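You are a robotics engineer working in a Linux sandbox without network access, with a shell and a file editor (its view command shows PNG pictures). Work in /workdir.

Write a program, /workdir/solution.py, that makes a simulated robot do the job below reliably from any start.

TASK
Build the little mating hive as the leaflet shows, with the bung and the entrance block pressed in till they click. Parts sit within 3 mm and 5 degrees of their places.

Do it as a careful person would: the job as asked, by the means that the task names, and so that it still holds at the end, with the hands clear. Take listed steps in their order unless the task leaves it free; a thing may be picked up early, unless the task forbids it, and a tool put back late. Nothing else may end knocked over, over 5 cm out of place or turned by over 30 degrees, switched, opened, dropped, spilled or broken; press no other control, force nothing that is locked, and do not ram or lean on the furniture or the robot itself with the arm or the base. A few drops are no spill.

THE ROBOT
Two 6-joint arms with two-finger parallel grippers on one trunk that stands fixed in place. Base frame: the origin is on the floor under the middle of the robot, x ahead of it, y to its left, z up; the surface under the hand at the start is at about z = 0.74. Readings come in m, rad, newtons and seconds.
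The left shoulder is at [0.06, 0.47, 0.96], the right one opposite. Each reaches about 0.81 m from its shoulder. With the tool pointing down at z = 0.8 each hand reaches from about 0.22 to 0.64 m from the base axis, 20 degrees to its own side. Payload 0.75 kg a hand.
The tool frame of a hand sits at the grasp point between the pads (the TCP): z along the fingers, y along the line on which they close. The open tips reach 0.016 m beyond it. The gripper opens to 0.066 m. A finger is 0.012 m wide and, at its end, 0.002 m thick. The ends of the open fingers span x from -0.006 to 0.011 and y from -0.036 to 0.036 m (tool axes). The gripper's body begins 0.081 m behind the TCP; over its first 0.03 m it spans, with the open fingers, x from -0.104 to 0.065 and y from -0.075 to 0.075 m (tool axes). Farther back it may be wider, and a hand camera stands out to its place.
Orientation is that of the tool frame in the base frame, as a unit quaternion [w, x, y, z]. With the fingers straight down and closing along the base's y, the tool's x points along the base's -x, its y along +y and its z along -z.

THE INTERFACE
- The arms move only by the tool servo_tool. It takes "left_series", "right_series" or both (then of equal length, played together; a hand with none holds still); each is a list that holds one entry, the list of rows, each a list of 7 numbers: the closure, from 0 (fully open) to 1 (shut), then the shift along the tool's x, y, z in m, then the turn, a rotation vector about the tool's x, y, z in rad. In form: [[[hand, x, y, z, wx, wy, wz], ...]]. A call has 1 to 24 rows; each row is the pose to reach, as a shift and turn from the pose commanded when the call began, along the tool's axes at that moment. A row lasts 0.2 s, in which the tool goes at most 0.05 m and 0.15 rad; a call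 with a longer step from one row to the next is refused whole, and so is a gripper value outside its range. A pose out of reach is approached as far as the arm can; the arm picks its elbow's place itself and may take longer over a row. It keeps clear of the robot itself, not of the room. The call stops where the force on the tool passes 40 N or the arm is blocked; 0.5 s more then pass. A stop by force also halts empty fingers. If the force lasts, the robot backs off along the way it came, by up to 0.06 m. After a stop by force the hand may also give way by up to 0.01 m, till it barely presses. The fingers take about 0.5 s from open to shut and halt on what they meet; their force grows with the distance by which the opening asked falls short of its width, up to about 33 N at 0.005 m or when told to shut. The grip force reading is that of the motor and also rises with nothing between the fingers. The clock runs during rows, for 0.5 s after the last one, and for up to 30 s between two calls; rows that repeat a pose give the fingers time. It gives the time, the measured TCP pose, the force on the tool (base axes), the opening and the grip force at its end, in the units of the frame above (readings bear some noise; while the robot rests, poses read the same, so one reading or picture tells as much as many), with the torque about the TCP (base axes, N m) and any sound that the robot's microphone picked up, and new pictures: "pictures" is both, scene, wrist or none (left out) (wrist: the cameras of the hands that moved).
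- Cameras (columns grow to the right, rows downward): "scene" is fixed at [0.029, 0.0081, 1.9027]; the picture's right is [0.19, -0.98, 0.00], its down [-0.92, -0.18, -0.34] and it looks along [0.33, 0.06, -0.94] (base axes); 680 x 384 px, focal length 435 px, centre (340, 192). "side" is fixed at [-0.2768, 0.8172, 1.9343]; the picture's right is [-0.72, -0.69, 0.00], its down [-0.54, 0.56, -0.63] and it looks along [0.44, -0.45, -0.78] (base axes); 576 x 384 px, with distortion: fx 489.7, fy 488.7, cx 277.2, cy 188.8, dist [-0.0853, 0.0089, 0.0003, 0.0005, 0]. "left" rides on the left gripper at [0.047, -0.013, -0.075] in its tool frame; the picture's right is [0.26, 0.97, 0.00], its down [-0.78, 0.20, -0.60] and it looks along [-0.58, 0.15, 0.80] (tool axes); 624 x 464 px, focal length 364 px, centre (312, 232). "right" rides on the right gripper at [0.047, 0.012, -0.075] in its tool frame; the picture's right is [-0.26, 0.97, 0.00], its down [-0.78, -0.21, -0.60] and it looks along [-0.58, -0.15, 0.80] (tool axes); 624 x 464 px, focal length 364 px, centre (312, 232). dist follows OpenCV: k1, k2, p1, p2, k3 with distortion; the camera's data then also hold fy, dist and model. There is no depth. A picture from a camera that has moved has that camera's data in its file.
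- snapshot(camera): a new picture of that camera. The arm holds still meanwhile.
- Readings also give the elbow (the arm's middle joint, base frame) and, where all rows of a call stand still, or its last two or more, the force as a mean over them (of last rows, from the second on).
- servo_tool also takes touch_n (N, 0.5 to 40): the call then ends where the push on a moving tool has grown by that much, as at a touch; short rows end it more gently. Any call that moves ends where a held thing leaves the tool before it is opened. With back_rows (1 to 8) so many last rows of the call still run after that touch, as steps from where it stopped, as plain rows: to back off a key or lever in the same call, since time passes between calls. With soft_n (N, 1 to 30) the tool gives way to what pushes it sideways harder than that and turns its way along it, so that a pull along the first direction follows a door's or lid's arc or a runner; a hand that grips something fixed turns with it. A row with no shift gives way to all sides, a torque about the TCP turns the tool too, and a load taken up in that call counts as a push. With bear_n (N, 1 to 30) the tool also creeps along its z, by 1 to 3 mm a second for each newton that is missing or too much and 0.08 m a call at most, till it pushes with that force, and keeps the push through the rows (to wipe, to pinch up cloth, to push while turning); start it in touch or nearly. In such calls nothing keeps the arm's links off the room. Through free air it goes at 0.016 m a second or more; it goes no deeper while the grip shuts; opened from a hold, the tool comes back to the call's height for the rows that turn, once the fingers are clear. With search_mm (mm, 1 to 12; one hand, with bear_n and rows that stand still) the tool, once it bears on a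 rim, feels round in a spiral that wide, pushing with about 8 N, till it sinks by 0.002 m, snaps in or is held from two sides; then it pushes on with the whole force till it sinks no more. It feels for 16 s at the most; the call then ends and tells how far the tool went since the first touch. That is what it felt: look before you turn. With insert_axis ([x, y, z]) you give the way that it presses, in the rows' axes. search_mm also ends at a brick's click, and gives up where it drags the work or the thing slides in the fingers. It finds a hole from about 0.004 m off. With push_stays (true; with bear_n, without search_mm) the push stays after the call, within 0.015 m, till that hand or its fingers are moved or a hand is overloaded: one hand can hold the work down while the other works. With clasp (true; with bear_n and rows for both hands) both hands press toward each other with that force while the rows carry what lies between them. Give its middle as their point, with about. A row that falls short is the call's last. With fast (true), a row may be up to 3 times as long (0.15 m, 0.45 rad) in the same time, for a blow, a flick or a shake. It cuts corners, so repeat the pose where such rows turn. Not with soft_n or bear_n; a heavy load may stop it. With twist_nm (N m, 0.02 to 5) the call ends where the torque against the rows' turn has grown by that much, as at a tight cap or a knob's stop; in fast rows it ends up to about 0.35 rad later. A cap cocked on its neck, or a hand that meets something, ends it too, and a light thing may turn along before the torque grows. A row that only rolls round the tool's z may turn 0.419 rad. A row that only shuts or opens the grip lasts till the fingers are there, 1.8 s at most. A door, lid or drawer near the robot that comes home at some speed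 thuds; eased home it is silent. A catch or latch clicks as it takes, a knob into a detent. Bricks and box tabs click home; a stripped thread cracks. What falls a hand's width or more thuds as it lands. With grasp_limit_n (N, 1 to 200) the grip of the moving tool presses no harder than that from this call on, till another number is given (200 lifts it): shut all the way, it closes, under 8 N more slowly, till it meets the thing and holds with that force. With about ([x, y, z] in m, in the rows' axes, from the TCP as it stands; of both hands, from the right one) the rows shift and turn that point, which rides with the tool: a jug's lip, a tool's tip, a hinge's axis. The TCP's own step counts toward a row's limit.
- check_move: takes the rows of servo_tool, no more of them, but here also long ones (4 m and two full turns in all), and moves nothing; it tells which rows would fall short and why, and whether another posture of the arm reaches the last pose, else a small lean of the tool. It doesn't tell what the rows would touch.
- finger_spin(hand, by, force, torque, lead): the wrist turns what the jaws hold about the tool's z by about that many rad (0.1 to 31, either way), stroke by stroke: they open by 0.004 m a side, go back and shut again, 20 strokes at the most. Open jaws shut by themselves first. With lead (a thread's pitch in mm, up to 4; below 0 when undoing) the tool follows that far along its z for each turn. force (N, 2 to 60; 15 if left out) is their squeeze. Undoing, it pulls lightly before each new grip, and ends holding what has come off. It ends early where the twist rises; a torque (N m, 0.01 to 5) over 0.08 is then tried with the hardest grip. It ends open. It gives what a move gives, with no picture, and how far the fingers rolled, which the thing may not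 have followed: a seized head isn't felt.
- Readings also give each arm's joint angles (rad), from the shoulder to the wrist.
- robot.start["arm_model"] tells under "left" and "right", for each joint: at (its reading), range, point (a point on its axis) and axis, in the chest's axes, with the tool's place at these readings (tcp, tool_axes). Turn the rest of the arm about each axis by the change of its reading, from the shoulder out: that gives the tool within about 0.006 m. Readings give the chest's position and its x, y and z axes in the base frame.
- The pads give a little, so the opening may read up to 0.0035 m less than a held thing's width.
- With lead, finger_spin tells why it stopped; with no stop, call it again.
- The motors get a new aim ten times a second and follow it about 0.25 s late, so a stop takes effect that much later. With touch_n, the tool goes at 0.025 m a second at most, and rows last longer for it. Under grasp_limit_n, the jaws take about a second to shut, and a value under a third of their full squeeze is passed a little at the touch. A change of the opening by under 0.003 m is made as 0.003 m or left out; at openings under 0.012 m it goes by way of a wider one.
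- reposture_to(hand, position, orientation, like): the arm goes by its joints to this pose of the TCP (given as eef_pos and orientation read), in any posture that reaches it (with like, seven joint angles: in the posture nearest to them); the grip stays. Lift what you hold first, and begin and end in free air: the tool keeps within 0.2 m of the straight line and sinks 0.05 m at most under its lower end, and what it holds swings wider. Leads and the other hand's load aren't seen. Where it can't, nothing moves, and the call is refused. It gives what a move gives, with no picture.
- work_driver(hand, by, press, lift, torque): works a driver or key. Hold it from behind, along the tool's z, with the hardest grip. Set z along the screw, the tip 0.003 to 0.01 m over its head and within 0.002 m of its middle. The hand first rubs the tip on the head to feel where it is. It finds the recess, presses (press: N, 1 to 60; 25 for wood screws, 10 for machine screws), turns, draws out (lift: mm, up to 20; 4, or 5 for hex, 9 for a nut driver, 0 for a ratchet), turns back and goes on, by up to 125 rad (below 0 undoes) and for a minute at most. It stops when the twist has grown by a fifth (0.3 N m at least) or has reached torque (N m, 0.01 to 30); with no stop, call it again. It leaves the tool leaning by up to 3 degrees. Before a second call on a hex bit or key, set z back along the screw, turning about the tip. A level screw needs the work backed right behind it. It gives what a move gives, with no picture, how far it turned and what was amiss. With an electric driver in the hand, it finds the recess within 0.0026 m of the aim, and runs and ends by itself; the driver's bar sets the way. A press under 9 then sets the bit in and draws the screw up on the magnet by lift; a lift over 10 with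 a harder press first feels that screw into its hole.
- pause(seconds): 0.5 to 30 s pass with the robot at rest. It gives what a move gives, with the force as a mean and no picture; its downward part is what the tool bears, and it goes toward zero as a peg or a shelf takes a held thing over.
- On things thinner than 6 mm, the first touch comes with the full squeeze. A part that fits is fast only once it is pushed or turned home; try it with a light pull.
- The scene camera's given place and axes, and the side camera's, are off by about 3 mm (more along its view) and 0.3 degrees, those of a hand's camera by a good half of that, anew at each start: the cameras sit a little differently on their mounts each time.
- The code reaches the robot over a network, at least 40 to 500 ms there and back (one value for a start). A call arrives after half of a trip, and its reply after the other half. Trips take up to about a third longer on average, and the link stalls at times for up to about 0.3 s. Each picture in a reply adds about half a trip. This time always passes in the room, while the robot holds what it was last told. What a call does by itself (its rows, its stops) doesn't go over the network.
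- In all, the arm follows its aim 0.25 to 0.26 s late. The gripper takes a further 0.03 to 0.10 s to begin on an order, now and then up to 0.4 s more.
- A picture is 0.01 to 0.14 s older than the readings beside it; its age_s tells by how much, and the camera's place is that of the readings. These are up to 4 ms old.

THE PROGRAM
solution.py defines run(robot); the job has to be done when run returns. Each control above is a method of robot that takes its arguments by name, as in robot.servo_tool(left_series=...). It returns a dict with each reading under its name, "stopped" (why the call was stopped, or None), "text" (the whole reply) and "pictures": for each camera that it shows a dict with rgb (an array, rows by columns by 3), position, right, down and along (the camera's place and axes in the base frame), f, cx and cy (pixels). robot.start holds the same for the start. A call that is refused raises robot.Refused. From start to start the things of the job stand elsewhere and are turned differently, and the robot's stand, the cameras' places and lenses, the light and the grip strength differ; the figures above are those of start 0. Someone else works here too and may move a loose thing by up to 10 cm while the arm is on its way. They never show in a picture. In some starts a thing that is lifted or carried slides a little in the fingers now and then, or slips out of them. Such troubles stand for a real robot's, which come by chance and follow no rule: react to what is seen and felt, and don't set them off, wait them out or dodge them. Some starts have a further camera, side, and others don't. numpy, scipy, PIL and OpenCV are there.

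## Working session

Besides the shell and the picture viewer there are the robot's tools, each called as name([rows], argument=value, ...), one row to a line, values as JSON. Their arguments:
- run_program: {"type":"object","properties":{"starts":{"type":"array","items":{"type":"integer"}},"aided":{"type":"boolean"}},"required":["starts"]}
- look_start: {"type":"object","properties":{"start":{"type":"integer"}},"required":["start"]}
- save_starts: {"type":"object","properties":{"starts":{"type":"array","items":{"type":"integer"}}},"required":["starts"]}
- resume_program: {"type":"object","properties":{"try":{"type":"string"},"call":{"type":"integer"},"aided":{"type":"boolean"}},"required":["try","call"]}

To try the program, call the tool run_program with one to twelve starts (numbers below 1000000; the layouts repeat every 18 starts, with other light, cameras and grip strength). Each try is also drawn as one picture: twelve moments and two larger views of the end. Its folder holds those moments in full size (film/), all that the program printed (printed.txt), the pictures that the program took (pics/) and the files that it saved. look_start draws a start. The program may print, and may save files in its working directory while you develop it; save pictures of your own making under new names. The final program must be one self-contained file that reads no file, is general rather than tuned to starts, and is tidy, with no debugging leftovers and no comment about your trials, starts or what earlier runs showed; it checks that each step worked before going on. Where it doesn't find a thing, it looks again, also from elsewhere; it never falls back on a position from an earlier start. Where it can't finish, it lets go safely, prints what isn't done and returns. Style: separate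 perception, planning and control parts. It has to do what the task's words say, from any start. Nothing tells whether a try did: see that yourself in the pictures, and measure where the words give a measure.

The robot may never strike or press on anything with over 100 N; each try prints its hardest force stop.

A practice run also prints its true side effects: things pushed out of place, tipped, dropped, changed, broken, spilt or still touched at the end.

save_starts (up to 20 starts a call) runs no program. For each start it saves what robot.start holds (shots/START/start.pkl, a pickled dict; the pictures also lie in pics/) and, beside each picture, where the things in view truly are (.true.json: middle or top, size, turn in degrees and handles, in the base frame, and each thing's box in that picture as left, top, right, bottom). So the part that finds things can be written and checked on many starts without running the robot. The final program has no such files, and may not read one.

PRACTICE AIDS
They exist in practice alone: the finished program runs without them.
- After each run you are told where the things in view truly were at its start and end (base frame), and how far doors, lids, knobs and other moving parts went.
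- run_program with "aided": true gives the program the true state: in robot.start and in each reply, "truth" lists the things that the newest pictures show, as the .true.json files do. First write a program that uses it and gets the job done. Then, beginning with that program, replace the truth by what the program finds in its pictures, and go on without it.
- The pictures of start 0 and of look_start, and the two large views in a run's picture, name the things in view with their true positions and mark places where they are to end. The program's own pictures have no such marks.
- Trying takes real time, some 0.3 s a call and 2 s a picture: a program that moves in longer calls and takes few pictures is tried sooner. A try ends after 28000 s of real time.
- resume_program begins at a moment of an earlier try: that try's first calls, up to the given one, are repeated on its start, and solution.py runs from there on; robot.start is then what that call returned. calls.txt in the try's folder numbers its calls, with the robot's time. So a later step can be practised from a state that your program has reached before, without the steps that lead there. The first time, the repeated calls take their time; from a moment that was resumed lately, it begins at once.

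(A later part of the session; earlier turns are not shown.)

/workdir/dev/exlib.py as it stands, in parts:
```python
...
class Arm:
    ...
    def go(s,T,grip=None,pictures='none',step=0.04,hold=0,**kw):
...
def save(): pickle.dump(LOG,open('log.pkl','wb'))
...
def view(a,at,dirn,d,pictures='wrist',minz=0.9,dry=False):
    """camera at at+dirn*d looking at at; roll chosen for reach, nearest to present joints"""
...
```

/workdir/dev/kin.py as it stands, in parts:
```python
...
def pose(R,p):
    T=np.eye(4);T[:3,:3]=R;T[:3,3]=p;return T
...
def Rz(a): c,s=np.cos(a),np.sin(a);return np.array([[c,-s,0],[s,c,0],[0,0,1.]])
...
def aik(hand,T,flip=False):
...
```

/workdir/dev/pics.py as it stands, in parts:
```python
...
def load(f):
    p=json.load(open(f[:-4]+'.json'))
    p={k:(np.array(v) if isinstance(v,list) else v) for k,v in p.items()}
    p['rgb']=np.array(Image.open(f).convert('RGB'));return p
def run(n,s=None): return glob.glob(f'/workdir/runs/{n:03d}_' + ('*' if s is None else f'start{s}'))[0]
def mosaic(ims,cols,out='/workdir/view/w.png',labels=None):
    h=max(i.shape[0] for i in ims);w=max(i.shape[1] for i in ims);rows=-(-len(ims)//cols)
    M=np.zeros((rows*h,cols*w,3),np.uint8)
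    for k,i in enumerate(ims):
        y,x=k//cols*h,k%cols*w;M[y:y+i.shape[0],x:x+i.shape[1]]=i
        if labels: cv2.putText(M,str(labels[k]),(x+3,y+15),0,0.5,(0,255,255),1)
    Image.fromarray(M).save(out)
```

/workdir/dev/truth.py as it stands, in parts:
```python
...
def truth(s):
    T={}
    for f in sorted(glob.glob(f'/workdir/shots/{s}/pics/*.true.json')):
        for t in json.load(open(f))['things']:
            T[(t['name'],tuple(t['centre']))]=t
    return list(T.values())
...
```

View /workdir/start0/pics/000_scene.png

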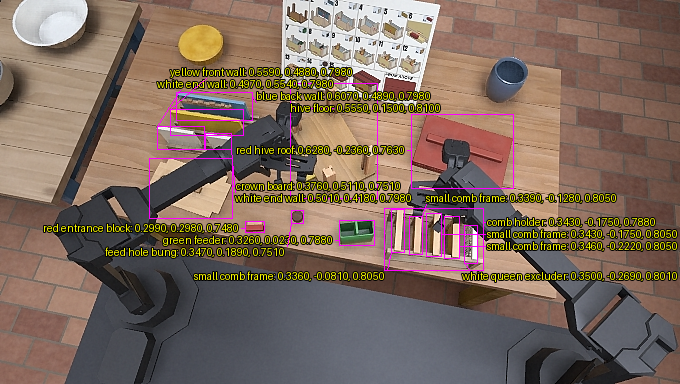

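```bash
cd /workdir && ls runs/005_start12/pics runs/004_start12/pics runs/007_start12/pics shots/0 shots/0/pics; cat dev/pics.py dev/truth.py dev/zoom.py dev/ex1.py; cat shots/12/pics/*scene.true.json | head -80
```

```text
runs/004_start12/pics:
000_left.json
000_left.png
000_right.json
000_right.png
000_scene.json
000_scene.png
000_side.json
000_side.png
005_left.json
005_left.png
007_left.json
007_left.png
010_left.json
010_left.png
012_left.json
012_left.png
015_left.json
015_left.png
017_left.json
017_left.png
020_left.json
020_left.png
022_left.json
022_left.png
025_left.json
025_left.png
027_left.json
027_left.png
030_left.json
030_left.png
032_left.json
032_left.png
039_right.json
039_right.png
042_right.json
042_right.png
044_right.json
044_right.png
047_right.json
047_right.png
049_right.json
049_right.png
052_right.json
052_right.png

runs/005_start12/pics:
000_left.json
000_left.png
000_right.json
000_right.png
000_scene.json
000_scene.png
000_side.json
000_side.png
003_left.json
003_left.png
006_left.json
006_left.png
009_left.json
009_left.png
012_left.json
012_left.png
016_left.json
016_left.png
020_left.json
020_left.png
023_left.json
023_left.png
026_left.json
026_left.png
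030_left.json
030_left.png
033_left.json
033_left.png
037_left.json
037_left.png
042_left.json
042_left.png
046_left.json
046_left.png
051_left.json
051_left.png
054_left.json
054_left.png
056_left.json
056_left.png
060_left.json
060_left.png
064_left.json
064_left.png
068_left.json
068_left.png
071_left.json
071_left.png
077_left.json
077_left.png
080_left.json
080_left.png
084_left.json
084_left.png
089_left.json
089_left.png
095_left.json
095_left.png
098_left.json
098_left.png
101_left.json
101_left.png
103_left.json
103_left.png
107_left.json
107_left.png
110_left.json
110_left.png
117_left.json
117_left.png
120_left.json
120_left.png
124_left.json
124_left.png
127_left.json
127_left.png
133_left.json
133_left.png
137_left.json
137_left.png
141_left.json
141_left.png
146_right.json
146_right.png
148_right.json
148_right.png
152_right.json
152_right.png
154_right.json
154_right.png
156_right.json
156_right.png
159_right.json
159_right.png
162_right.json
162_right.png
165_right.json
165_right.png
169_right.json
169_right.png
172_right.json
172_right.png
175_right.json
175_right.png
178_right.json
178_right.png
182_right.json
182_right.png
184_right.json
184_right.png
186_right.json
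186_right.png
190_right.json
190_right.png

runs/007_start12/pics:
000_left.json
000_left.png
000_right.json
000_right.png
000_scene.json
000_scene.png
000_side.json
000_side.png

shots/0:
pics
start.pkl

shots/0/pics:
000_left.json
000_left.png
000_left.true.json
000_right.json
000_right.png
000_right.true.json
000_scene.json
000_scene.png
000_scene.true.json
000_side.json
000_side.png
000_side.true.json
import json,glob,numpy as np,cv2,os
from PIL import Image
def load(f):
    p=json.load(open(f[:-4]+'.json'))
    p={k:(np.array(v) if isinstance(v,list) else v) for k,v in p.items()}
    p['rgb']=np.array(Image.open(f).convert('RGB'));return p
def run(n,s=None): return glob.glob(f'/workdir/runs/{n:03d}_' + ('*' if s is None else f'start{s}'))[0]
def mosaic(ims,cols,out='/workdir/view/w.png',labels=None):
    h=max(i.shape[0] for i in ims);w=max(i.shape[1] for i in ims);rows=-(-len(ims)//cols)
    M=np.zeros((rows*h,cols*w,3),np.uint8)
    for k,i in enumerate(ims):
        y,x=k//cols*h,k%cols*w;M[y:y+i.shape[0],x:x+i.shape[1]]=i
        if labels: cv2.putText(M,str(labels[k]),(x+3,y+15),0,0.5,(0,255,255),1)
    Image.fromarray(M).save(out)
import json,glob
def truth(s):
    T={}
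    for f in sorted(glob.glob(f'/workdir/shots/{s}/pics/*.true.json')):
        for t in json.load(open(f))['things']:
            T[(t['name'],tuple(t['centre']))]=t
    return list(T.values())
if __name__=='__main__':
    import sys
    for s in range(18):
        print('---',s)
        for t in sorted(truth(s),key=lambda t:t['name']):
            print('  %-22s'%t['name'],t['centre'],t['size'],t['yaw'],t['tilt'],t['foot_top_z'],{k:v for k,v in t.items() if k not in('name','centre','size','yaw','tilt','foot_top_z','box')} or '')
import sys; sys.path.insert(0,'/workdir/dev')
from pics import *
def crop(n,name,cx,cy,r,size=480,gain=1.0):
    f=glob.glob(run(n)+f'/pics/{name}*.png')[0]
    im=load(f)['rgb'];s=size/(2*r)
    M=np.array([[s,0,-(cx-r)*s+0.5*s-0.5],[0,s,-(cy-r)*s+0.5*s-0.5]])
    o=np.clip(cv2.warpAffine(im,M,(size,size),flags=cv2.INTER_CUBIC)*gain,0,255).astype('u1')
    st=20 if r<110 else 50
    for u in range(int(np.ceil((cx-r)/st))*st,cx+r,st): x=int((u-cx+r)*s);cv2.line(o,(x,size-6),(x,size),(0,255,255));cv2.putText(o,str(u),(x-10,size-9),0,0.35,(0,255,255))
    for u in range(int(np.ceil((cy-r)/st))*st,cy+r,st): x=int((u-cy+r)*s);cv2.line(o,(size-6,x),(size,x),(0,255,255));cv2.putText(o,str(u),(size-30,x+4),0,0.35,(0,255,255))
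    return o
if __name__=='__main__':
    n=int(sys.argv[1]);specs=[a.split(',') for a in sys.argv[2:]]
    mosaic([crop(n,s[0],*map(int,s[1:4]),gain=float(s[4]) if len(s)>4 else 1.2) for s in specs],3 if len(specs)!=4 else 2,labels=[s[0] for s in specs])
import io,contextlib
def run(robot):
  with contextlib.redirect_stdout(io.StringIO()):
    A={h:Arm(robot,h) for h in('left','right')}
    for a in A.values(): a.cmd[:3,:3]=np.diag([-1.,1,-1])
    L,R=A['left'],A['right']
    T0=pose(Rz(-0.9)@Ry(-0.3)@np.diag([-1.,1,-1]),[0.36,0.1,1.0])
    L.go(T0)
    def mv(d,**kw):
        T=L.cmd.copy();T[:3,3]+=d;L.go(T,**kw)
    def pause(t):
        o=robot.pause(seconds=t);LOG.append(dict(h='left',cmd=L.cmd.copy(),o=o))
    def tag(t): LOG.append(t)
    tag('null');[mv([0,0,0]) for i in range(10)]
    tag('pause');[pause(1) for i in range(5)]
    tag('null hold');[mv([0,0,0],hold=10) for i in range(5)]
    tag('down 2');[mv([0,0,-.002]) for i in range(20)]
    tag('down 2 slow');[mv([0,0,-.002],step=0.0002) for i in range(8)]
    tag('down 2 touch');[mv([0,0,-.002],touch_n=30) for i in range(8)]
    tag('up 10');[mv([0,0,.01]) for i in range(6)]
    tag('updown');[mv([0,0,.025*(-1)**i],hold=1) for i in range(12)]
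    save()
{"time_s": 0.0, "things": [{"name": "hive floor", "centre": [0.487, 0.097, 0.81], "size": [0.25, 0.186, 0.14], "yaw": -76.0, "tilt": 0, "foot_top_z": [0.74, 0.88], "box": [243, 133, 312, 219]}, {"name": "blue back wall", "centre": [0.491, 0.47, 0.798], "size": [0.196, 0.017, 0.1], "yaw": -89.0, "tilt": 0, "foot_top_z": [0.748, 0.848], "box": [207, 247, 247, 315]}, {"name": "white end wall", "centre": [0.382, 0.536, 0.798], "size": [0.102, 0.009, 0.1], "yaw": -89.0, "tilt": 0, "foot_top_z": [0.748, 0.848], "box": [240, 298, 264, 335]}, {"name": "white end wall", "centre": [0.384, 0.4, 0.798], "size": [0.102, 0.009, 0.1], "yaw": -89.0, "tilt": 0, "foot_top_z": [0.748, 0.848], "box": [260, 253, 282, 291]}, {"name": "yellow front wall", "centre": [0.443, 0.469, 0.798], "size": [0.196, 0.1, 0.017], "yaw": -89.0, "tilt": 90, "foot_top_z": [0.748, 0.848], "box": [224, 253, 263, 321]}, {"name": "green feeder", "centre": [0.25, -0.048, 0.788], "size": [0.04, 0.088, 0.096], "yaw": -12.0, "tilt": 0, "foot_top_z": [0.74, 0.836], "box": [360, 153, 372, 175]}, {"name": "white queen excluder", "centre": [0.255, -0.327, 0.801], "size": [0.012, 0.108, 0.097], "yaw": -91.0, "tilt": 0, "foot_top_z": [0.753, 0.85], "box": [371, 87, 400, 105]}, {"name": "small comb frame", "centre": [0.259, -0.139, 0.805], "size": [0.016, 0.108, 0.09], "yaw": -91.0, "tilt": 0, "foot_top_z": [0.76, 0.85], "box": [367, 132, 384, 153]}, {"name": "small comb frame", "centre": [0.258, -0.186, 0.805], "size": [0.016, 0.108, 0.09], "yaw": -91.0, "tilt": 0, "foot_top_z": [0.76, 0.85], "box": [357, 117, 388, 137]}, {"name": "small comb frame", "centre": [0.257, -0.233, 0.805], "size": [0.016, 0.108, 0.09], "yaw": -91.0, "tilt": 0, "foot_top_z": [0.76, 0.85], "box": [362, 107, 392, 126]}, {"name": "small comb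 frame", "centre": [0.256, -0.28, 0.805], "size": [0.016, 0.108, 0.09], "yaw": -91.0, "tilt": 0, "foot_top_z": [0.76, 0.85], "box": [366, 97, 396, 115]}, {"name": "crown board", "centre": [0.265, 0.419, 0.751], "size": [0.222, 0.128, 0.022], "yaw": -80.0, "tilt": 0, "foot_top_z": [0.74, 0.762], "box": [280, 257, 333, 335]}, {"name": "red hive roof", "centre": [0.471, -0.211, 0.763], "size": [0.257, 0.163, 0.046], "yaw": -86.0, "tilt": 0, "foot_top_z": [0.74, 0.786], "box": [289, 83, 349, 151]}, {"name": "red entrance block", "centre": [0.319, 0.246, 0.748], "size": [0.048, 0.016, 0.025], "yaw": -88.0, "tilt": 90, "foot_top_z": [0.74, 0.756], "box": [306, 231, 318, 246]}, {"name": "feed hole bung", "centre": [0.313, 0.1, 0.751], "size": [0.032, 0.031, 0.022], "yaw": -97.0, "tilt": 0, "foot_top_z": [0.74, 0.761], "box": [325, 195, 334, 204]}, {"name": "comb holder", "centre": [0.257, -0.233, 0.788], "size": [0.236, 0.116, 0.096], "yaw": -91.0, "tilt": 0, "foot_top_z": [0.74, 0.836], "box": [357, 86, 402, 160]}]}
```

```bash
cd /workdir && python3 - <<'E'
import sys; sys.path.insert(0,'dev')
from pics import *
fs=sorted(glob.glob(run(5)+'/pics/*.png'))[4:]
ims=[cv2.resize(load(f)['rgb'],(234,174),interpolation=cv2.INTER_AREA) for f in fs]
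mosaic(ims,8,labels=[os.path.basename(f)[:5] for f in fs])
fs=sorted(glob.glob(run(4)+'/pics/*.png'))[4:10]
mosaic([load(f)['rgb'] for f in fs],3,out='view/w2.png',labels=[os.path.basename(f)[:5] for f in fs])
E
```

```text
(no output)
```

View /workdir/view/w.png

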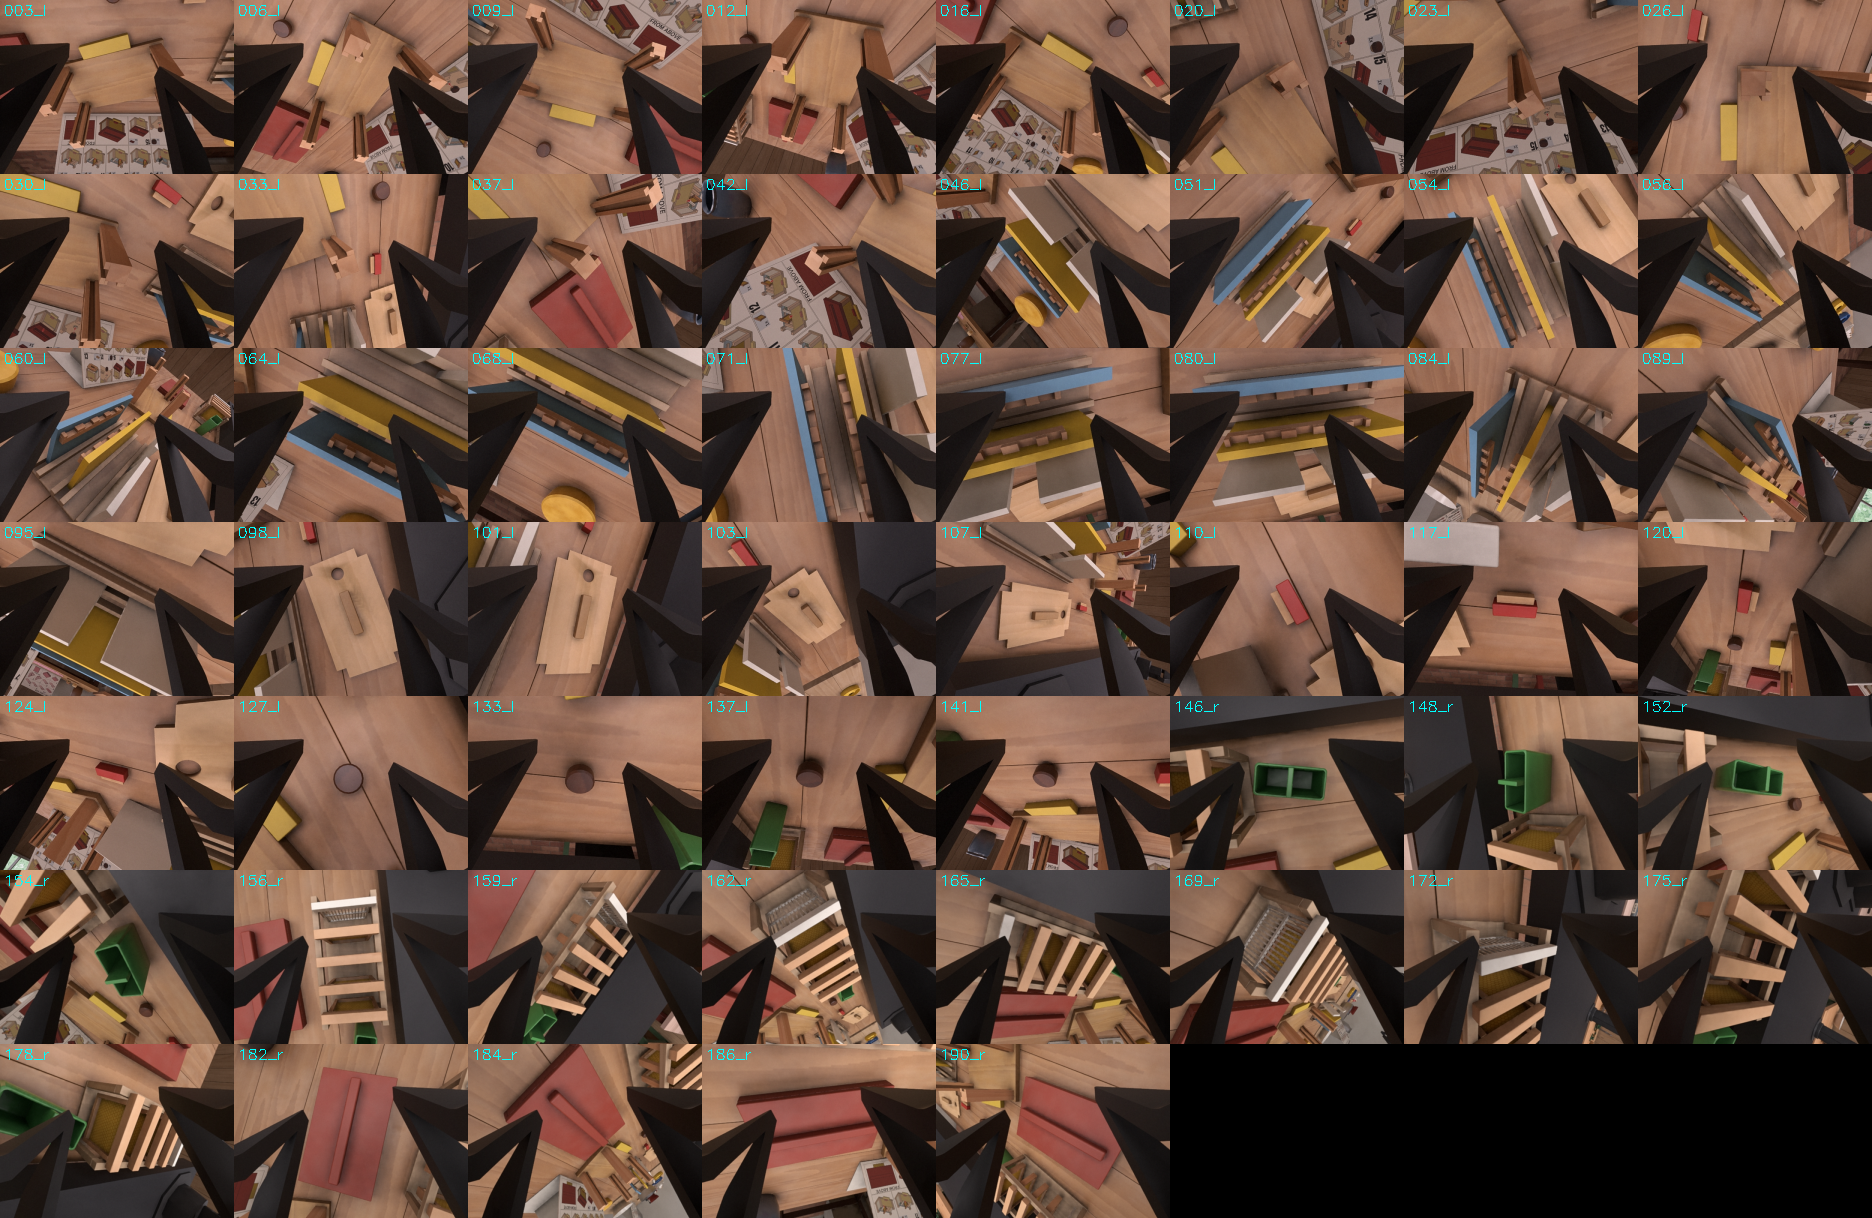

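View /workdir/view/w2.png

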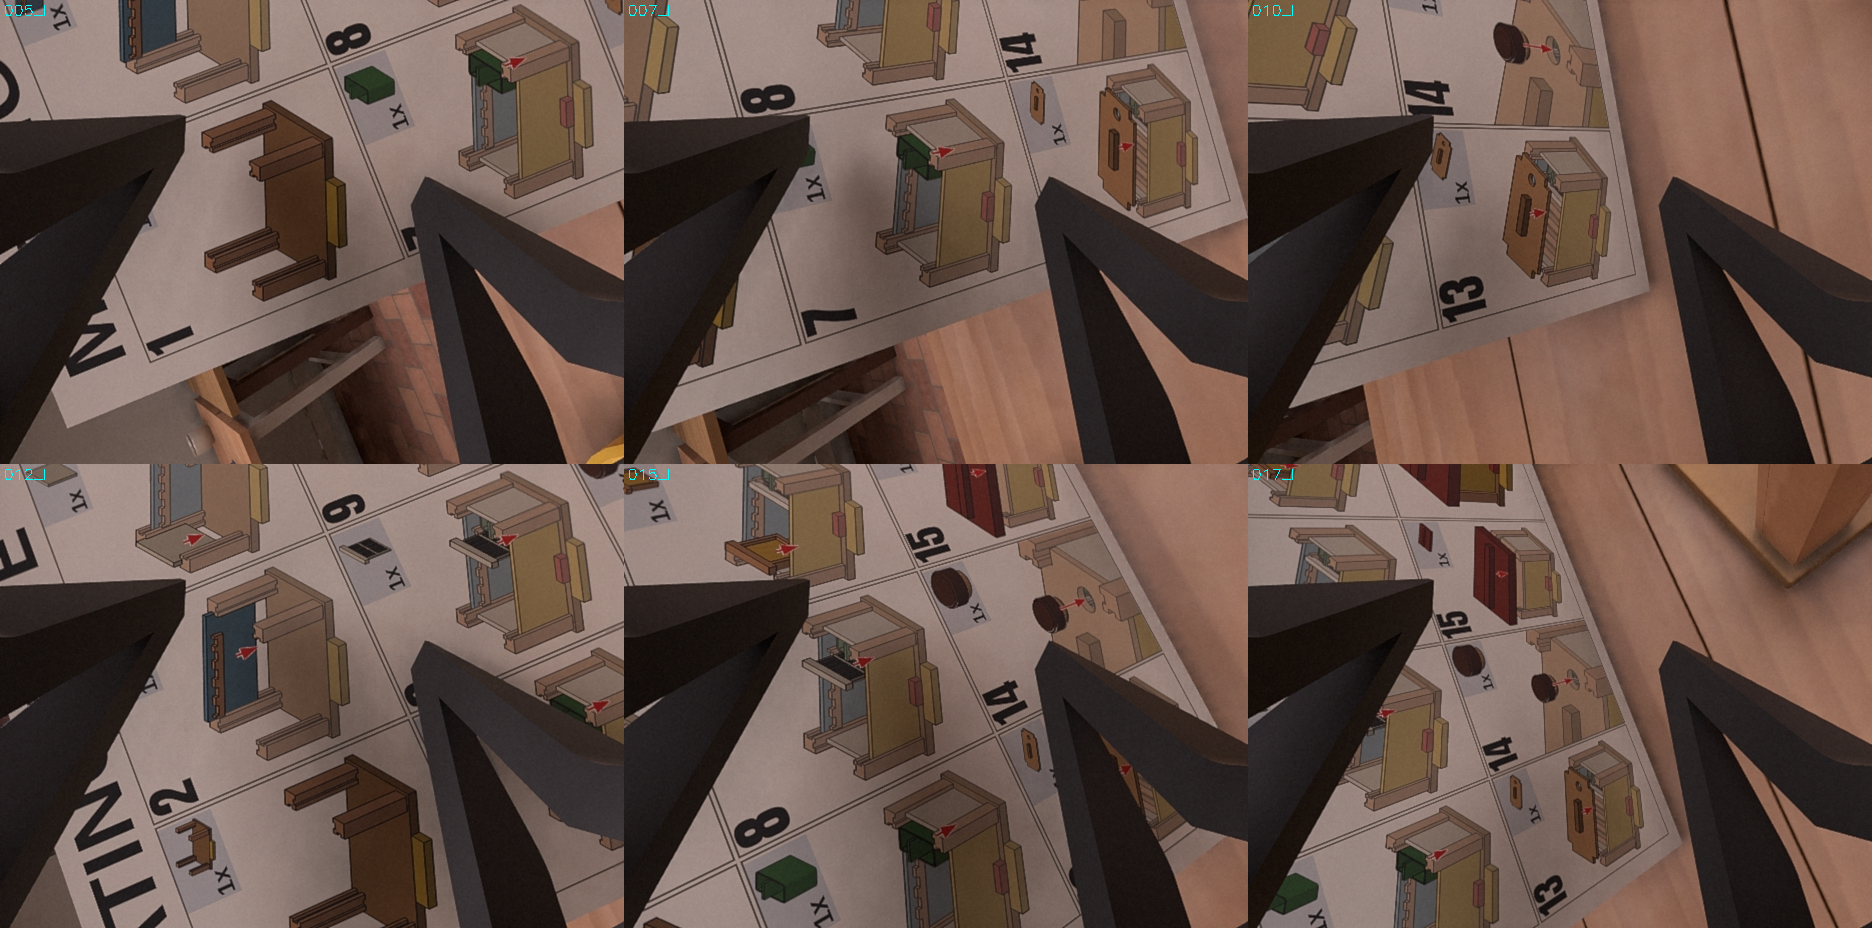

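```bash
cd /workdir && python3 - <<'E'
import sys; sys.path.insert(0,'dev')
from truth import *
import numpy as np
L=np.array([0.06,0.47]);R=np.array([0.06,-0.47])
for s in range(18):
    T=truth(s);d={}
    for t in T: d.setdefault(t['name'],[]).append(t)
    def f(n,S,k=0):
        if n not in d: return '   ?   '
        t=d[n][k];c=np.array(t['centre'][:2]);v=c-S;a=np.radians(t['yaw']);nrm=np.array([-np.sin(a),np.cos(a)])
        return '(%.2f,%5.2f,%4d) d%.3f p%.3f'%(c[0],c[1],t['yaw'],np.linalg.norm(v),abs(v@nrm))
    def g(n):
        if n not in d: return '?'
        t=d[n][0];return '(%.2f,%5.2f,%4d)'%(*t['centre'][:2],t['yaw'])
    print('%2d'%s,'blue',f('blue back wall',L),'roof',f('red hive roof',R),'hive',g('hive floor'),'comb',g('comb holder'))
    print('     crown',g('crown board'),'feeder',g('green feeder'),'bung',g('feed hole bung'),'block',g('red entrance block'))
E
```

```text
 0 blue (0.61, 0.49, -89) d0.547 p0.547 roof (0.63,-0.24, -98) d0.614 p0.530 hive (0.56, 0.15,-141) comb (0.34,-0.17, -86)
     crown (0.38, 0.51,  82) feeder (0.33, 0.02,  17) bung (0.35, 0.19, -40) block (0.30, 0.30, -77)
 1 blue (0.59, 0.48, -84) d0.531 p0.529 roof (0.49,-0.19, 177) d0.515 p0.299 hive (0.48, 0.13,-115) comb (0.26,-0.22, -96)
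     crown (0.31, 0.46, -74) feeder (0.29, 0.14, -26) bung (0.30, 0.26,  28) block (0.22, 0.24, -69)
 2 blue (0.62, 0.45, -83) d0.562 p0.554 roof (0.59,-0.25,  76) d0.576 p0.466 hive (0.57, 0.09,-100) comb (0.35,-0.18, -94)
     crown (0.39, 0.49, -89) feeder (0.36, 0.05,   7) bung (0.51, 0.27, -98) block (0.42, 0.31, -90)
 3 blue (0.67, 0.49, -95) d0.607 p0.603 roof (0.60,-0.11,  92) d0.651 p0.555 hive (0.54, 0.17, -94) comb (0.39,-0.14, -96)
     crown (0.38, 0.48,-109) feeder (0.36, 0.16,  62) bung (0.39, 0.30,  75) block (0.30, 0.24, -78)
 4 blue (0.71, 0.49, -80) d0.646 p0.640 roof (0.63,-0.17,-180) d0.644 p0.297 hive (0.61, 0.13, -96) comb (0.41,-0.18, -88)
     crown (0.44, 0.52, -82) feeder (0.39, 0.10, 132) bung (0.63, 0.30, 168) block (0.42, 0.22,-101)
 5 blue (0.69, 0.35, -96) d0.642 p0.640 roof (0.65,-0.34,  -4) d0.603 p0.175 hive (0.56, 0.03,-105) comb (0.40,-0.32, -88)
     crown (0.41, 0.33,  74) feeder (0.35,-0.07, -70) bung (0.32, 0.01,  77) block (0.37, 0.12, -66)
 6 blue (0.63, 0.43, -93) d0.570 p0.569 roof (0.60,-0.14,   2) d0.634 p0.312 hive (0.58, 0.11,   5) comb (0.37,-0.25, -97)
     crown (0.36, 0.46,-102) feeder (0.35,-0.01,  65) bung (0.36, 0.18, 124) block (0.38, 0.10,-102)
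 7 blue (0.70, 0.34, -98) d0.649 p0.648 roof (0.57,-0.27, -85) d0.551 p0.530 hive (0.53, 0.04,-118) comb (0.35,-0.27, -93)
     crown (0.42, 0.42, -98) feeder (0.30,-0.03,  -3) bung (0.31, 0.06,-109) block (0.45, 0.26, -58)
 8 blue (0.69, 0.45,-100) d0.629 p0.623 roof (0.54,-0.27,  76) d0.518 p0.415 hive (0.55, 0.04,  20) comb (0.35,-0.24, -89)
     crown (0.39, 0.41, -97) feeder (0.31, 0.01, 180) bung (0.53, 0.25,-107) block (0.45, 0.23, -60)
 9 blue (0.62, 0.33, -88) d0.579 p0.556 roof (0.59,-0.29,  48) d0.561 p0.276 hive (0.58, 0.04,-159) comb (0.35,-0.34, -88)
     crown (0.39, 0.39, 100) feeder (0.36, 0.03,   5) bung (0.39, 0.13,-163) block (0.44, 0.21, -92)
10 blue (0.59, 0.34, -79) d0.545 p0.494 roof (0.55,-0.32, 104) d0.509 p0.508 hive (0.53, 0.01,-114) comb (0.33,-0.30, -90)
     crown (0.33, 0.35, -76) feeder (0.26,-0.05,  -6) bung (0.36,-0.10,  42) block (0.28, 0.14, -62)
11 blue (0.55, 0.46, -85) d0.492 p0.489 roof (0.49,-0.30,  84) d0.464 p0.412 hive (0.50, 0.07,  80) comb (0.30,-0.26, -96)
     crown (0.32, 0.40, -87) feeder (0.30, 0.06,  73) bung (0.30, 0.16,  16) block (0.28, 0.22, -91)
12 blue (0.49, 0.47, -89) d0.431 p0.431 roof (0.47,-0.21, -86) d0.486 p0.428 hive (0.49, 0.10, -76) comb (0.26,-0.23, -91)
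     crown (0.27, 0.42, -80) feeder (0.25,-0.05, -12) bung (0.31, 0.10, -97) block (0.32, 0.25, -88)
13 blue (0.67, 0.33,-100) d0.627 p0.626 roof (0.67,-0.36,  82) d0.617 p0.586 hive (0.58, 0.07, -11) comb (0.40,-0.34, -84)
     crown (0.40, 0.32, -86) feeder (0.53,-0.13,  68) bung (0.41,-0.12, 103) block (0.37, 0.08, -81)
14 blue (0.58, 0.47, -97) d0.520 p0.517 roof (0.54,-0.17,-114) d0.566 p0.321 hive (0.50, 0.21,   2) comb (0.32,-0.20, -81)
     crown (0.34, 0.48, -94) feeder (0.29, 0.12, 178) bung (0.29, 0.32, -15) block (0.34, 0.23,-104)
15 blue (0.55, 0.33,-102) d0.513 p0.511 roof (0.61,-0.31, -82) d0.578 p0.572 hive (0.51, 0.02, -33) comb (0.32,-0.35, -77)
     crown (0.32, 0.33, -85) feeder (0.29,-0.13, -19) bung (0.28, 0.05, 174) block (0.29, 0.15, -71)
16 blue (0.64, 0.33, -90) d0.591 p0.575 roof (0.57,-0.33,  14) d0.525 p0.009 hive (0.52, 0.05,-172) comb (0.31,-0.32, -81)
     crown (0.37, 0.33, -66) feeder (0.35,-0.15, -92) bung (0.35, 0.01,-104) block (0.30, 0.11, -98)
17 blue (0.61, 0.36, -78) d0.559 p0.515 roof (0.52,-0.40, 104) d0.468 p0.466 hive (0.48, 0.05,  77) comb (0.29,-0.30, -89)
     crown (0.33, 0.44, -70) feeder (0.30,-0.11, -26) bung (0.29, 0.07, 150) block (0.33, 0.21, -99)
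```

```bash
cd /workdir && cat > dev/ex2.py <<'E'
import io,contextlib
def run(robot):
    A={h:Arm(robot,h) for h in('left','right')}
    for a in A.values(): a.cmd[:3,:3]=np.diag([-1.,1,-1])
    L,R=A['left'],A['right'];D=np.diag([-1.,1,-1])
    t=[t for t in robot.start['truth'] if t['name']=='hive floor'][0]
    yaw=np.radians(t['yaw']);H=pose(Rz(yaw),np.array(t['centre'])+Rz(yaw)@[0,.015,-.07])
    R.go(pose(D,[0.33,-0.25,1.05]))
    G=pose(D,[-.107,-.06,.115])@pose(Rz(np.pi/2),[0,0,0])
    if np.abs(aik('left',H@G)[5])>1.6: G=G@pose(Rz(np.pi),[0,0,0])
    up=pose(np.eye(3),[0,0,.08])
    L.go(up@H@G,pictures='wrist');L.go(H@G,pictures='wrist');L.go(H@G,grip=1,hold=3,pictures='both')
    H1=pose(Rz(yaw-0.9),[0.43,0.14,0.74])
    L.go(H1@G,step=0.01,pictures='both');L.go(H1@G,grip=0,hold=2);L.go(up@H1@G,pictures='both')
    # finger pictures
    T=pose(D,[0.34,0.0,1.0]);L.go(T)
    for g in(0,.2,.4,.6,.75,.85,1): L.go(T,grip=g,hold=2,pictures='wrist')
    L.grip=0.6
    for a in(0,.8,1.57,2.3,-.8,-1.57):
        L.go(T@pose(Rz(a),[0,0,0]))
        if a==0: view(R,T[:3,3]+[0,0,.05],[-0.2,-1,0.1],0.25)
        else: robot.snapshot(camera='right')
    save()
E
cat dev/kin.py dev/exlib.py dev/ex2.py > solution.py
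```

```text
(no output)
```

run_program(starts=[12], aided=true)

```text
start 12: the program ran to its end; ended at 53 s after 29 calls; force stops 0; side effects: none; picture: runs/008_start12/film.png
truly, at the start (base frame, m): hive floor middle [0.487, 0.097, 0.81], turned -76.0 degrees; blue back wall middle [0.491, 0.47, 0.798], turned -89.0 degrees; white end wall middle [0.382, 0.536, 0.798], turned -89.0 degrees; white end wall middle [0.384, 0.4, 0.798], turned -89.0 degrees; yellow front wall middle [0.443, 0.469, 0.798], turned -89.0 degrees; green feeder middle [0.25, -0.048, 0.788], turned -12.0 degrees; white queen excluder middle [0.255, -0.327, 0.801], turned -91.0 degrees; small comb frame middle [0.259, -0.139, 0.805], turned -91.0 degrees; small comb frame middle [0.258, -0.186, 0.805], turned -91.0 degrees; small comb frame middle [0.257, -0.233, 0.805], turned -91.0 degrees; small comb frame middle [0.256, -0.28, 0.805], turned -91.0 degrees; crown board middle [0.265, 0.419, 0.751], turned -80.0 degrees; red hive roof middle [0.471, -0.211, 0.763], turned -86.0 degrees; red entrance block middle [0.319, 0.246, 0.748], turned -88.0 degrees; feed hole bung middle [0.313, 0.1, 0.751], turned -97.0 degrees; comb holder middle [0.257, -0.233, 0.788], turned -91.0 degrees
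truly, at the end (base frame, m): hive floor middle [0.435, 0.147, 0.81], turned -117.0 degrees; blue back wall middle [0.491, 0.47, 0.798], turned -89.0 degrees; white end wall middle [0.382, 0.536, 0.798], turned -89.0 degrees; white end wall middle [0.384, 0.4, 0.798], turned -89.0 degrees; yellow front wall middle [0.443, 0.469, 0.798], turned -89.0 degrees; green feeder middle [0.25, -0.048, 0.788], turned -12.0 degrees; white queen excluder middle [0.255, -0.327, 0.801], turned -91.0 degrees; small comb frame middle [0.259, -0.139, 0.805], turned -91.0 degrees; small comb frame middle [0.258, -0.186, 0.805], turned -91.0 degrees; small comb frame middle [0.257, -0.233, 0.805], turned -91.0 degrees; small comb frame middle [0.256, -0.28, 0.805], turned -91.0 degrees; crown board middle [0.265, 0.419, 0.751], turned -80.0 degrees; red hive roof middle [0.471, -0.211, 0.763], turned -86.0 degrees; red entrance block middle [0.319, 0.246, 0.748], turned -88.0 degrees; feed hole bung middle [0.313, 0.1, 0.751], turned -97.0 degrees; comb holder middle [0.257, -0.233, 0.788], turned -91.0 degrees
4 1.003e+00] err [-2.1  0.4  3. ] [ 0.34  0.23 -0.  ] F [-15.5  25.6  -9.8] w 0.0659 q [1.037 0.805 0.504 0.002 1.84  1.035] 
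left t 17.3 pos [ 0.338  -0.      1.0031] err [-2.   0.   3.1] [ 0.34  0.34 -0.  ] F [-14.2  24.   -8.1] w 0.0659 q [1.037 0.81  0.496 0.002 1.845 1.035] 
left t 19.0 pos [ 3.3800e-01 -1.0000e-04  1.0028e+00] err [-2.  -0.1  2.8] [ 0.34  0.34 -0.  ] F [-4.   7.6 -0.1] w 0.0526 q [1.037 0.81  0.496 0.002 1.845 1.035] 
left t 20.9 pos [ 3.3790e-01 -3.0000e-04  1.0026e+00] err [-2.1 -0.3  2.6] [ 0.34  0.34 -0.11] F [-8.6 12.1 -2.1] w 0.0398 q [1.037 0.81  0.496 0.003 1.845 1.035] 
left t 22.7 pos [ 3.3880e-01 -2.0000e-04  1.0023e+00] err [-1.2 -0.2  2.3] [0.23 0.11 0.  ] F [-0.8  0.3  3.2] w 0.0269 q [1.037 0.81  0.496 0.    1.841 1.035] 
left t 24.3 pos [ 3.3820e-01 -4.0000e-04  1.0011e+00] err [-1.8 -0.4  1.1] [ 0.34  0.23 -0.  ] F [ 5.9 -8.3  6.8] w 0.0168 q [1.037 0.81  0.499 0.    1.84  1.035] 
left t 25.9 pos [ 3.3810e-01 -3.0000e-04  1.0032e+00] err [-1.9 -0.3  3.2] [ 0.34  0.23 -0.  ] F [-15.5  24.6  -9.7] w 0.0097 q [1.037 0.812 0.49  0.002 1.847 1.035] 
left t 27.7 pos [ 3.3800e-01 -5.0000e-04  1.0032e+00] err [-2.  -0.5  3.2] [ 0.34  0.23 -0.  ] F [-8.4 14.1 -2. ] w 0.0 q [1.037 0.812 0.489 0.002 1.847 1.035] 
left t 29.1 pos [ 3.3790e-01 -8.0000e-04  1.0004e+00] err [-2.1 -0.8  0.4] [ 0.34  0.46 -0.11] F [  6.1 -10.1   6.9] w 0.0261 q [1.037 0.812 0.499 0.003 1.84  1.035] 
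view right [0.34 0.   1.05] (array([ 0.45, -0.  ,  1.94,  1.16,  1.32, -1.08]), np.float64(0.25))
right t 36.5 pos [ 0.3053 -0.1555  1.0657] err [1.  0.1 4.2] [-0.44  0.08  0.33] F [3.7 3.1 4.2] w 0.0659 q [ 0.45  -0.002  1.922  1.143  1.332 -1.058] 
left t 38.7 pos [ 3.3840e-01 -8.0000e-04  1.0005e+00] err [-1.6 -0.8  0.5] [0.39 0.33 0.4 ] F [-7.4 11.2 -3.9] w 0.0261 q [1.037 0.817 0.492 0.003 1.843 0.243] 
left t 41.2 pos [ 3.3950e-01 -5.0000e-04  1.0001e+00] err [-0.5 -0.5  0.1] [0.49 0.32 0.44] F [  6.7 -10.2   6.9] w 0.0261 q [ 1.035  0.82   0.483  0.     1.848 -0.527] 
left t 43.7 pos [ 3.390e-01 -1.000e-04  9.952e-01] err [-1.  -0.1 -4.8] [0.95 0.68 0.19] F [-10.6  16.1  -7.4] w 0.0261 q [ 1.035  0.82   0.501  0.     1.841 -1.262] 
left t 49.6 pos [ 3.389e-01 -2.000e-04  9.950e-01] err [-1.1 -0.2 -5. ] [ 0.97  0.66 -0.55] F [-6.8 10.7 -6.3] w 0.0261 q [1.035 0.82  0.501 0.002 1.841 1.826] 
left t 52.2 pos [ 3.394e-01 -1.000e-04  9.989e-01] err [-0.6 -0.1 -1.1] [ 0.73  0.4  -0.44] F [ 1.6 -2.2  2.2] w 0.0261 q [1.035 0.82  0.487 0.    1.847 2.597]
```

save_starts(starts=[22,25,40,43])

```text
shots/22: start.pkl, pics/000_scene.true.json, pics/000_right.true.json, pics/000_left.true.json, pics/000_side.true.json
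shots/25: start.pkl, pics/000_scene.true.json, pics/000_right.true.json, pics/000_left.true.json, pics/000_side.true.json
shots/40: start.pkl, pics/000_scene.true.json, pics/000_right.true.json, pics/000_left.true.json, pics/000_side.true.json
shots/43: start.pkl, pics/000_scene.true.json, pics/000_right.true.json, pics/000_left.true.json, pics/000_side.true.json
```

View /workdir/runs/008_start12/film.png

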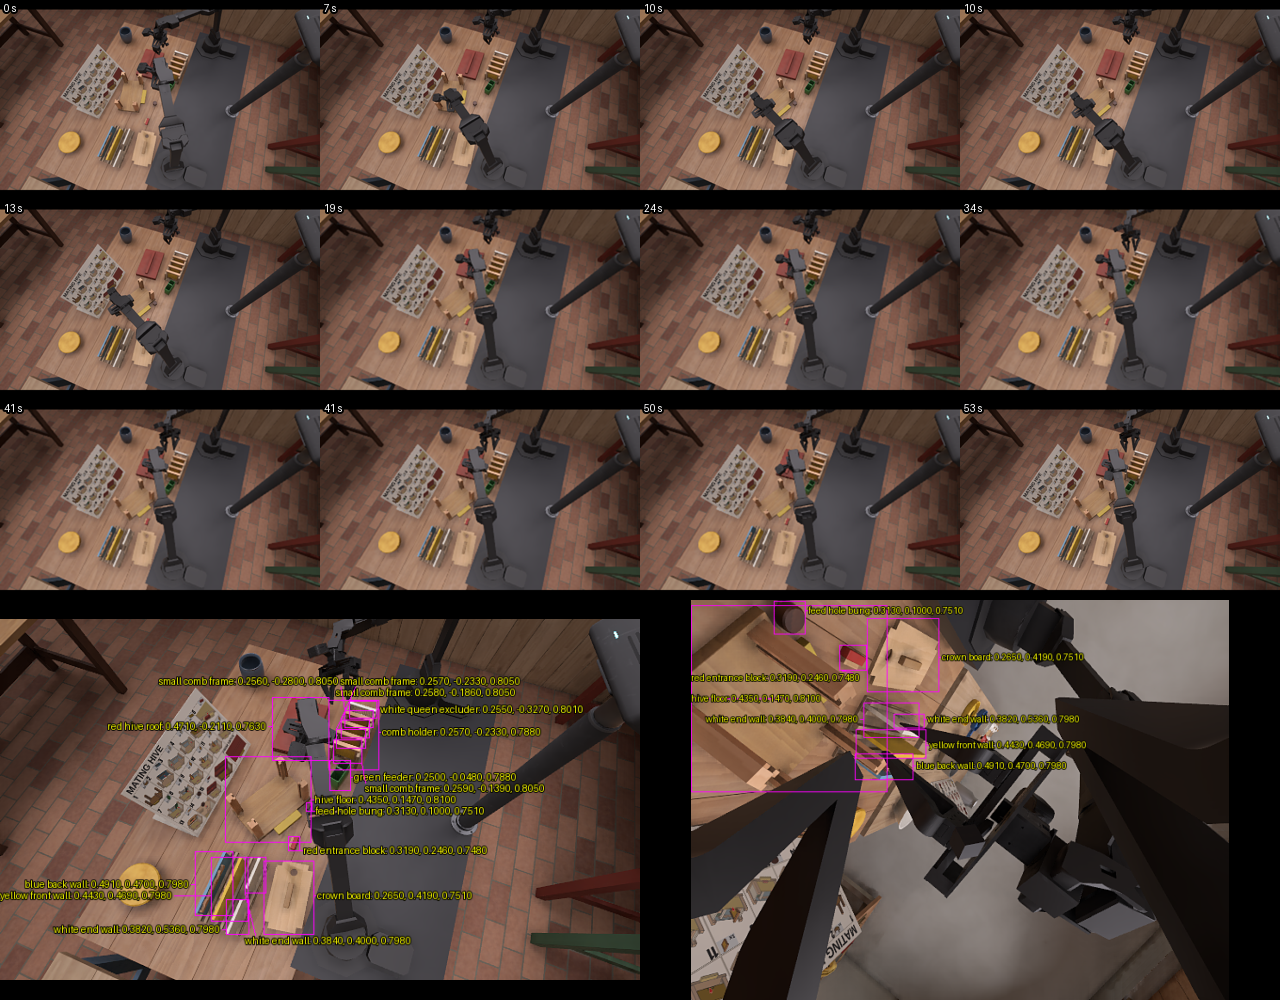

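```bash
cd /workdir && head -8 runs/008_start12/printed.txt; python3 - <<'E'
import sys; sys.path.insert(0,'dev')
from truth import *
for s in (4,22,40,7,25,43):
    print(s,[(t['centre'],t['yaw']) for n in('blue back wall','hive floor','red hive roof','comb holder') for t in truth(s) if t['name']==n])
from pics import *
fs=sorted(glob.glob(run(8)+'/pics/*right.png'))[-6:]
mosaic([np.clip(load(f)['rgb']*1.6,0,255).astype('u1') for f in fs],3,labels=[os.path.basename(f)[:5] for f in fs])
E
```

```text
right t 1.3 pos [ 0.3355 -0.2481  1.0466] err [ 5.5  1.9 -3.4] [-0.8   0.92  0.23] F [11.3 10.4  6.1] w 0.0659 q [ 0.679 -0.003  1.621  0.     1.546  0.674] 
left t 3.3 pos [0.4133 0.1942 0.9458] err [-4.2  4.3 10.8] [-0.14  0.21 -0.22] F [ 1.9 -1.8  6. ] w 0.0659 q [0.661 0.349 1.48  0.003 1.316 0.901] 
left t 4.7 pos [0.4166 0.1928 0.8628] err [-0.9  2.9  7.8] [-0.03  0.23 -0.22] F [ 3.  -1.2  6.6] w 0.0659 q [0.66  0.459 1.595 0.003 1.089 0.899] 
left t 6.9 pos [0.4164 0.1915 0.8614] err [-1.1  1.6  6.4] [-0.47  0.06 -0.45] F [-1.6  0.3  4.8] w 0.0261 q [0.66  0.461 1.599 0.007 1.079 0.892] 
left t 9.7 pos [0.4443 0.2594 0.8511] err [-3.4 -2.  -3.9] [0.37 1.08 1.46] F [ 9.9 -5.7  0.3] w 0.0273 q [ 0.501  0.452  1.656  0.003  1.056 -0.133] 
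left t 11.6 pos [0.445  0.2615 0.851 ] err [-2.7  0.1 -4. ] [0.37 1.08 0.37] F [ 6.5 -4.4 -1.6] w 0.0659 q [ 0.494  0.45   1.656  0.005  1.056 -0.159] 
left t 12.9 pos [0.443  0.2628 0.9201] err [ -4.7   1.4 -14.9] [ 1.03  2.31 -0.03] F [ 0.4 -0.8 -7.9] w 0.0659 q [ 0.494  0.361  1.552  0.003  1.276 -0.162] 
left t 15.8 pos [3.379e-01 4.000e-04 1.003e+00] err [-2.1  0.4  3. ] [ 0.34  0.23 -0.  ] F [-15.5  25.6  -9.8] w 0.0659 q [1.037 0.805 0.504 0.002 1.84  1.035] 
4 [([0.706, 0.491, 0.798], -80.0), ([0.612, 0.131, 0.81], -96.0), ([0.631, -0.173, 0.763], -180.0), ([0.415, -0.181, 0.788], -88.0)]
22 [([0.706, 0.491, 0.798], -80.0), ([0.612, 0.131, 0.81], -96.0), ([0.631, -0.173, 0.763], -180.0), ([0.415, -0.181, 0.788], -88.0)]
40 [([0.706, 0.491, 0.798], -80.0), ([0.612, 0.131, 0.81], -96.0), ([0.631, -0.172, 0.763], -180.0), ([0.415, -0.181, 0.788], -88.0)]
7 [([0.697, 0.345, 0.798], -98.0), ([0.525, 0.044, 0.81], -118.0), ([0.575, -0.274, 0.763], -85.0), ([0.35, -0.274, 0.788], -93.0)]
25 [([0.697, 0.345, 0.798], -98.0), ([0.525, 0.044, 0.81], -118.0), ([0.575, -0.274, 0.763], -85.0), ([0.35, -0.274, 0.788], -93.0)]
43 [([0.697, 0.346, 0.798], -98.0), ([0.525, 0.044, 0.81], -118.0), ([0.575, -0.274, 0.763], -85.0), ([0.35, -0.274, 0.788], -93.0)]
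```

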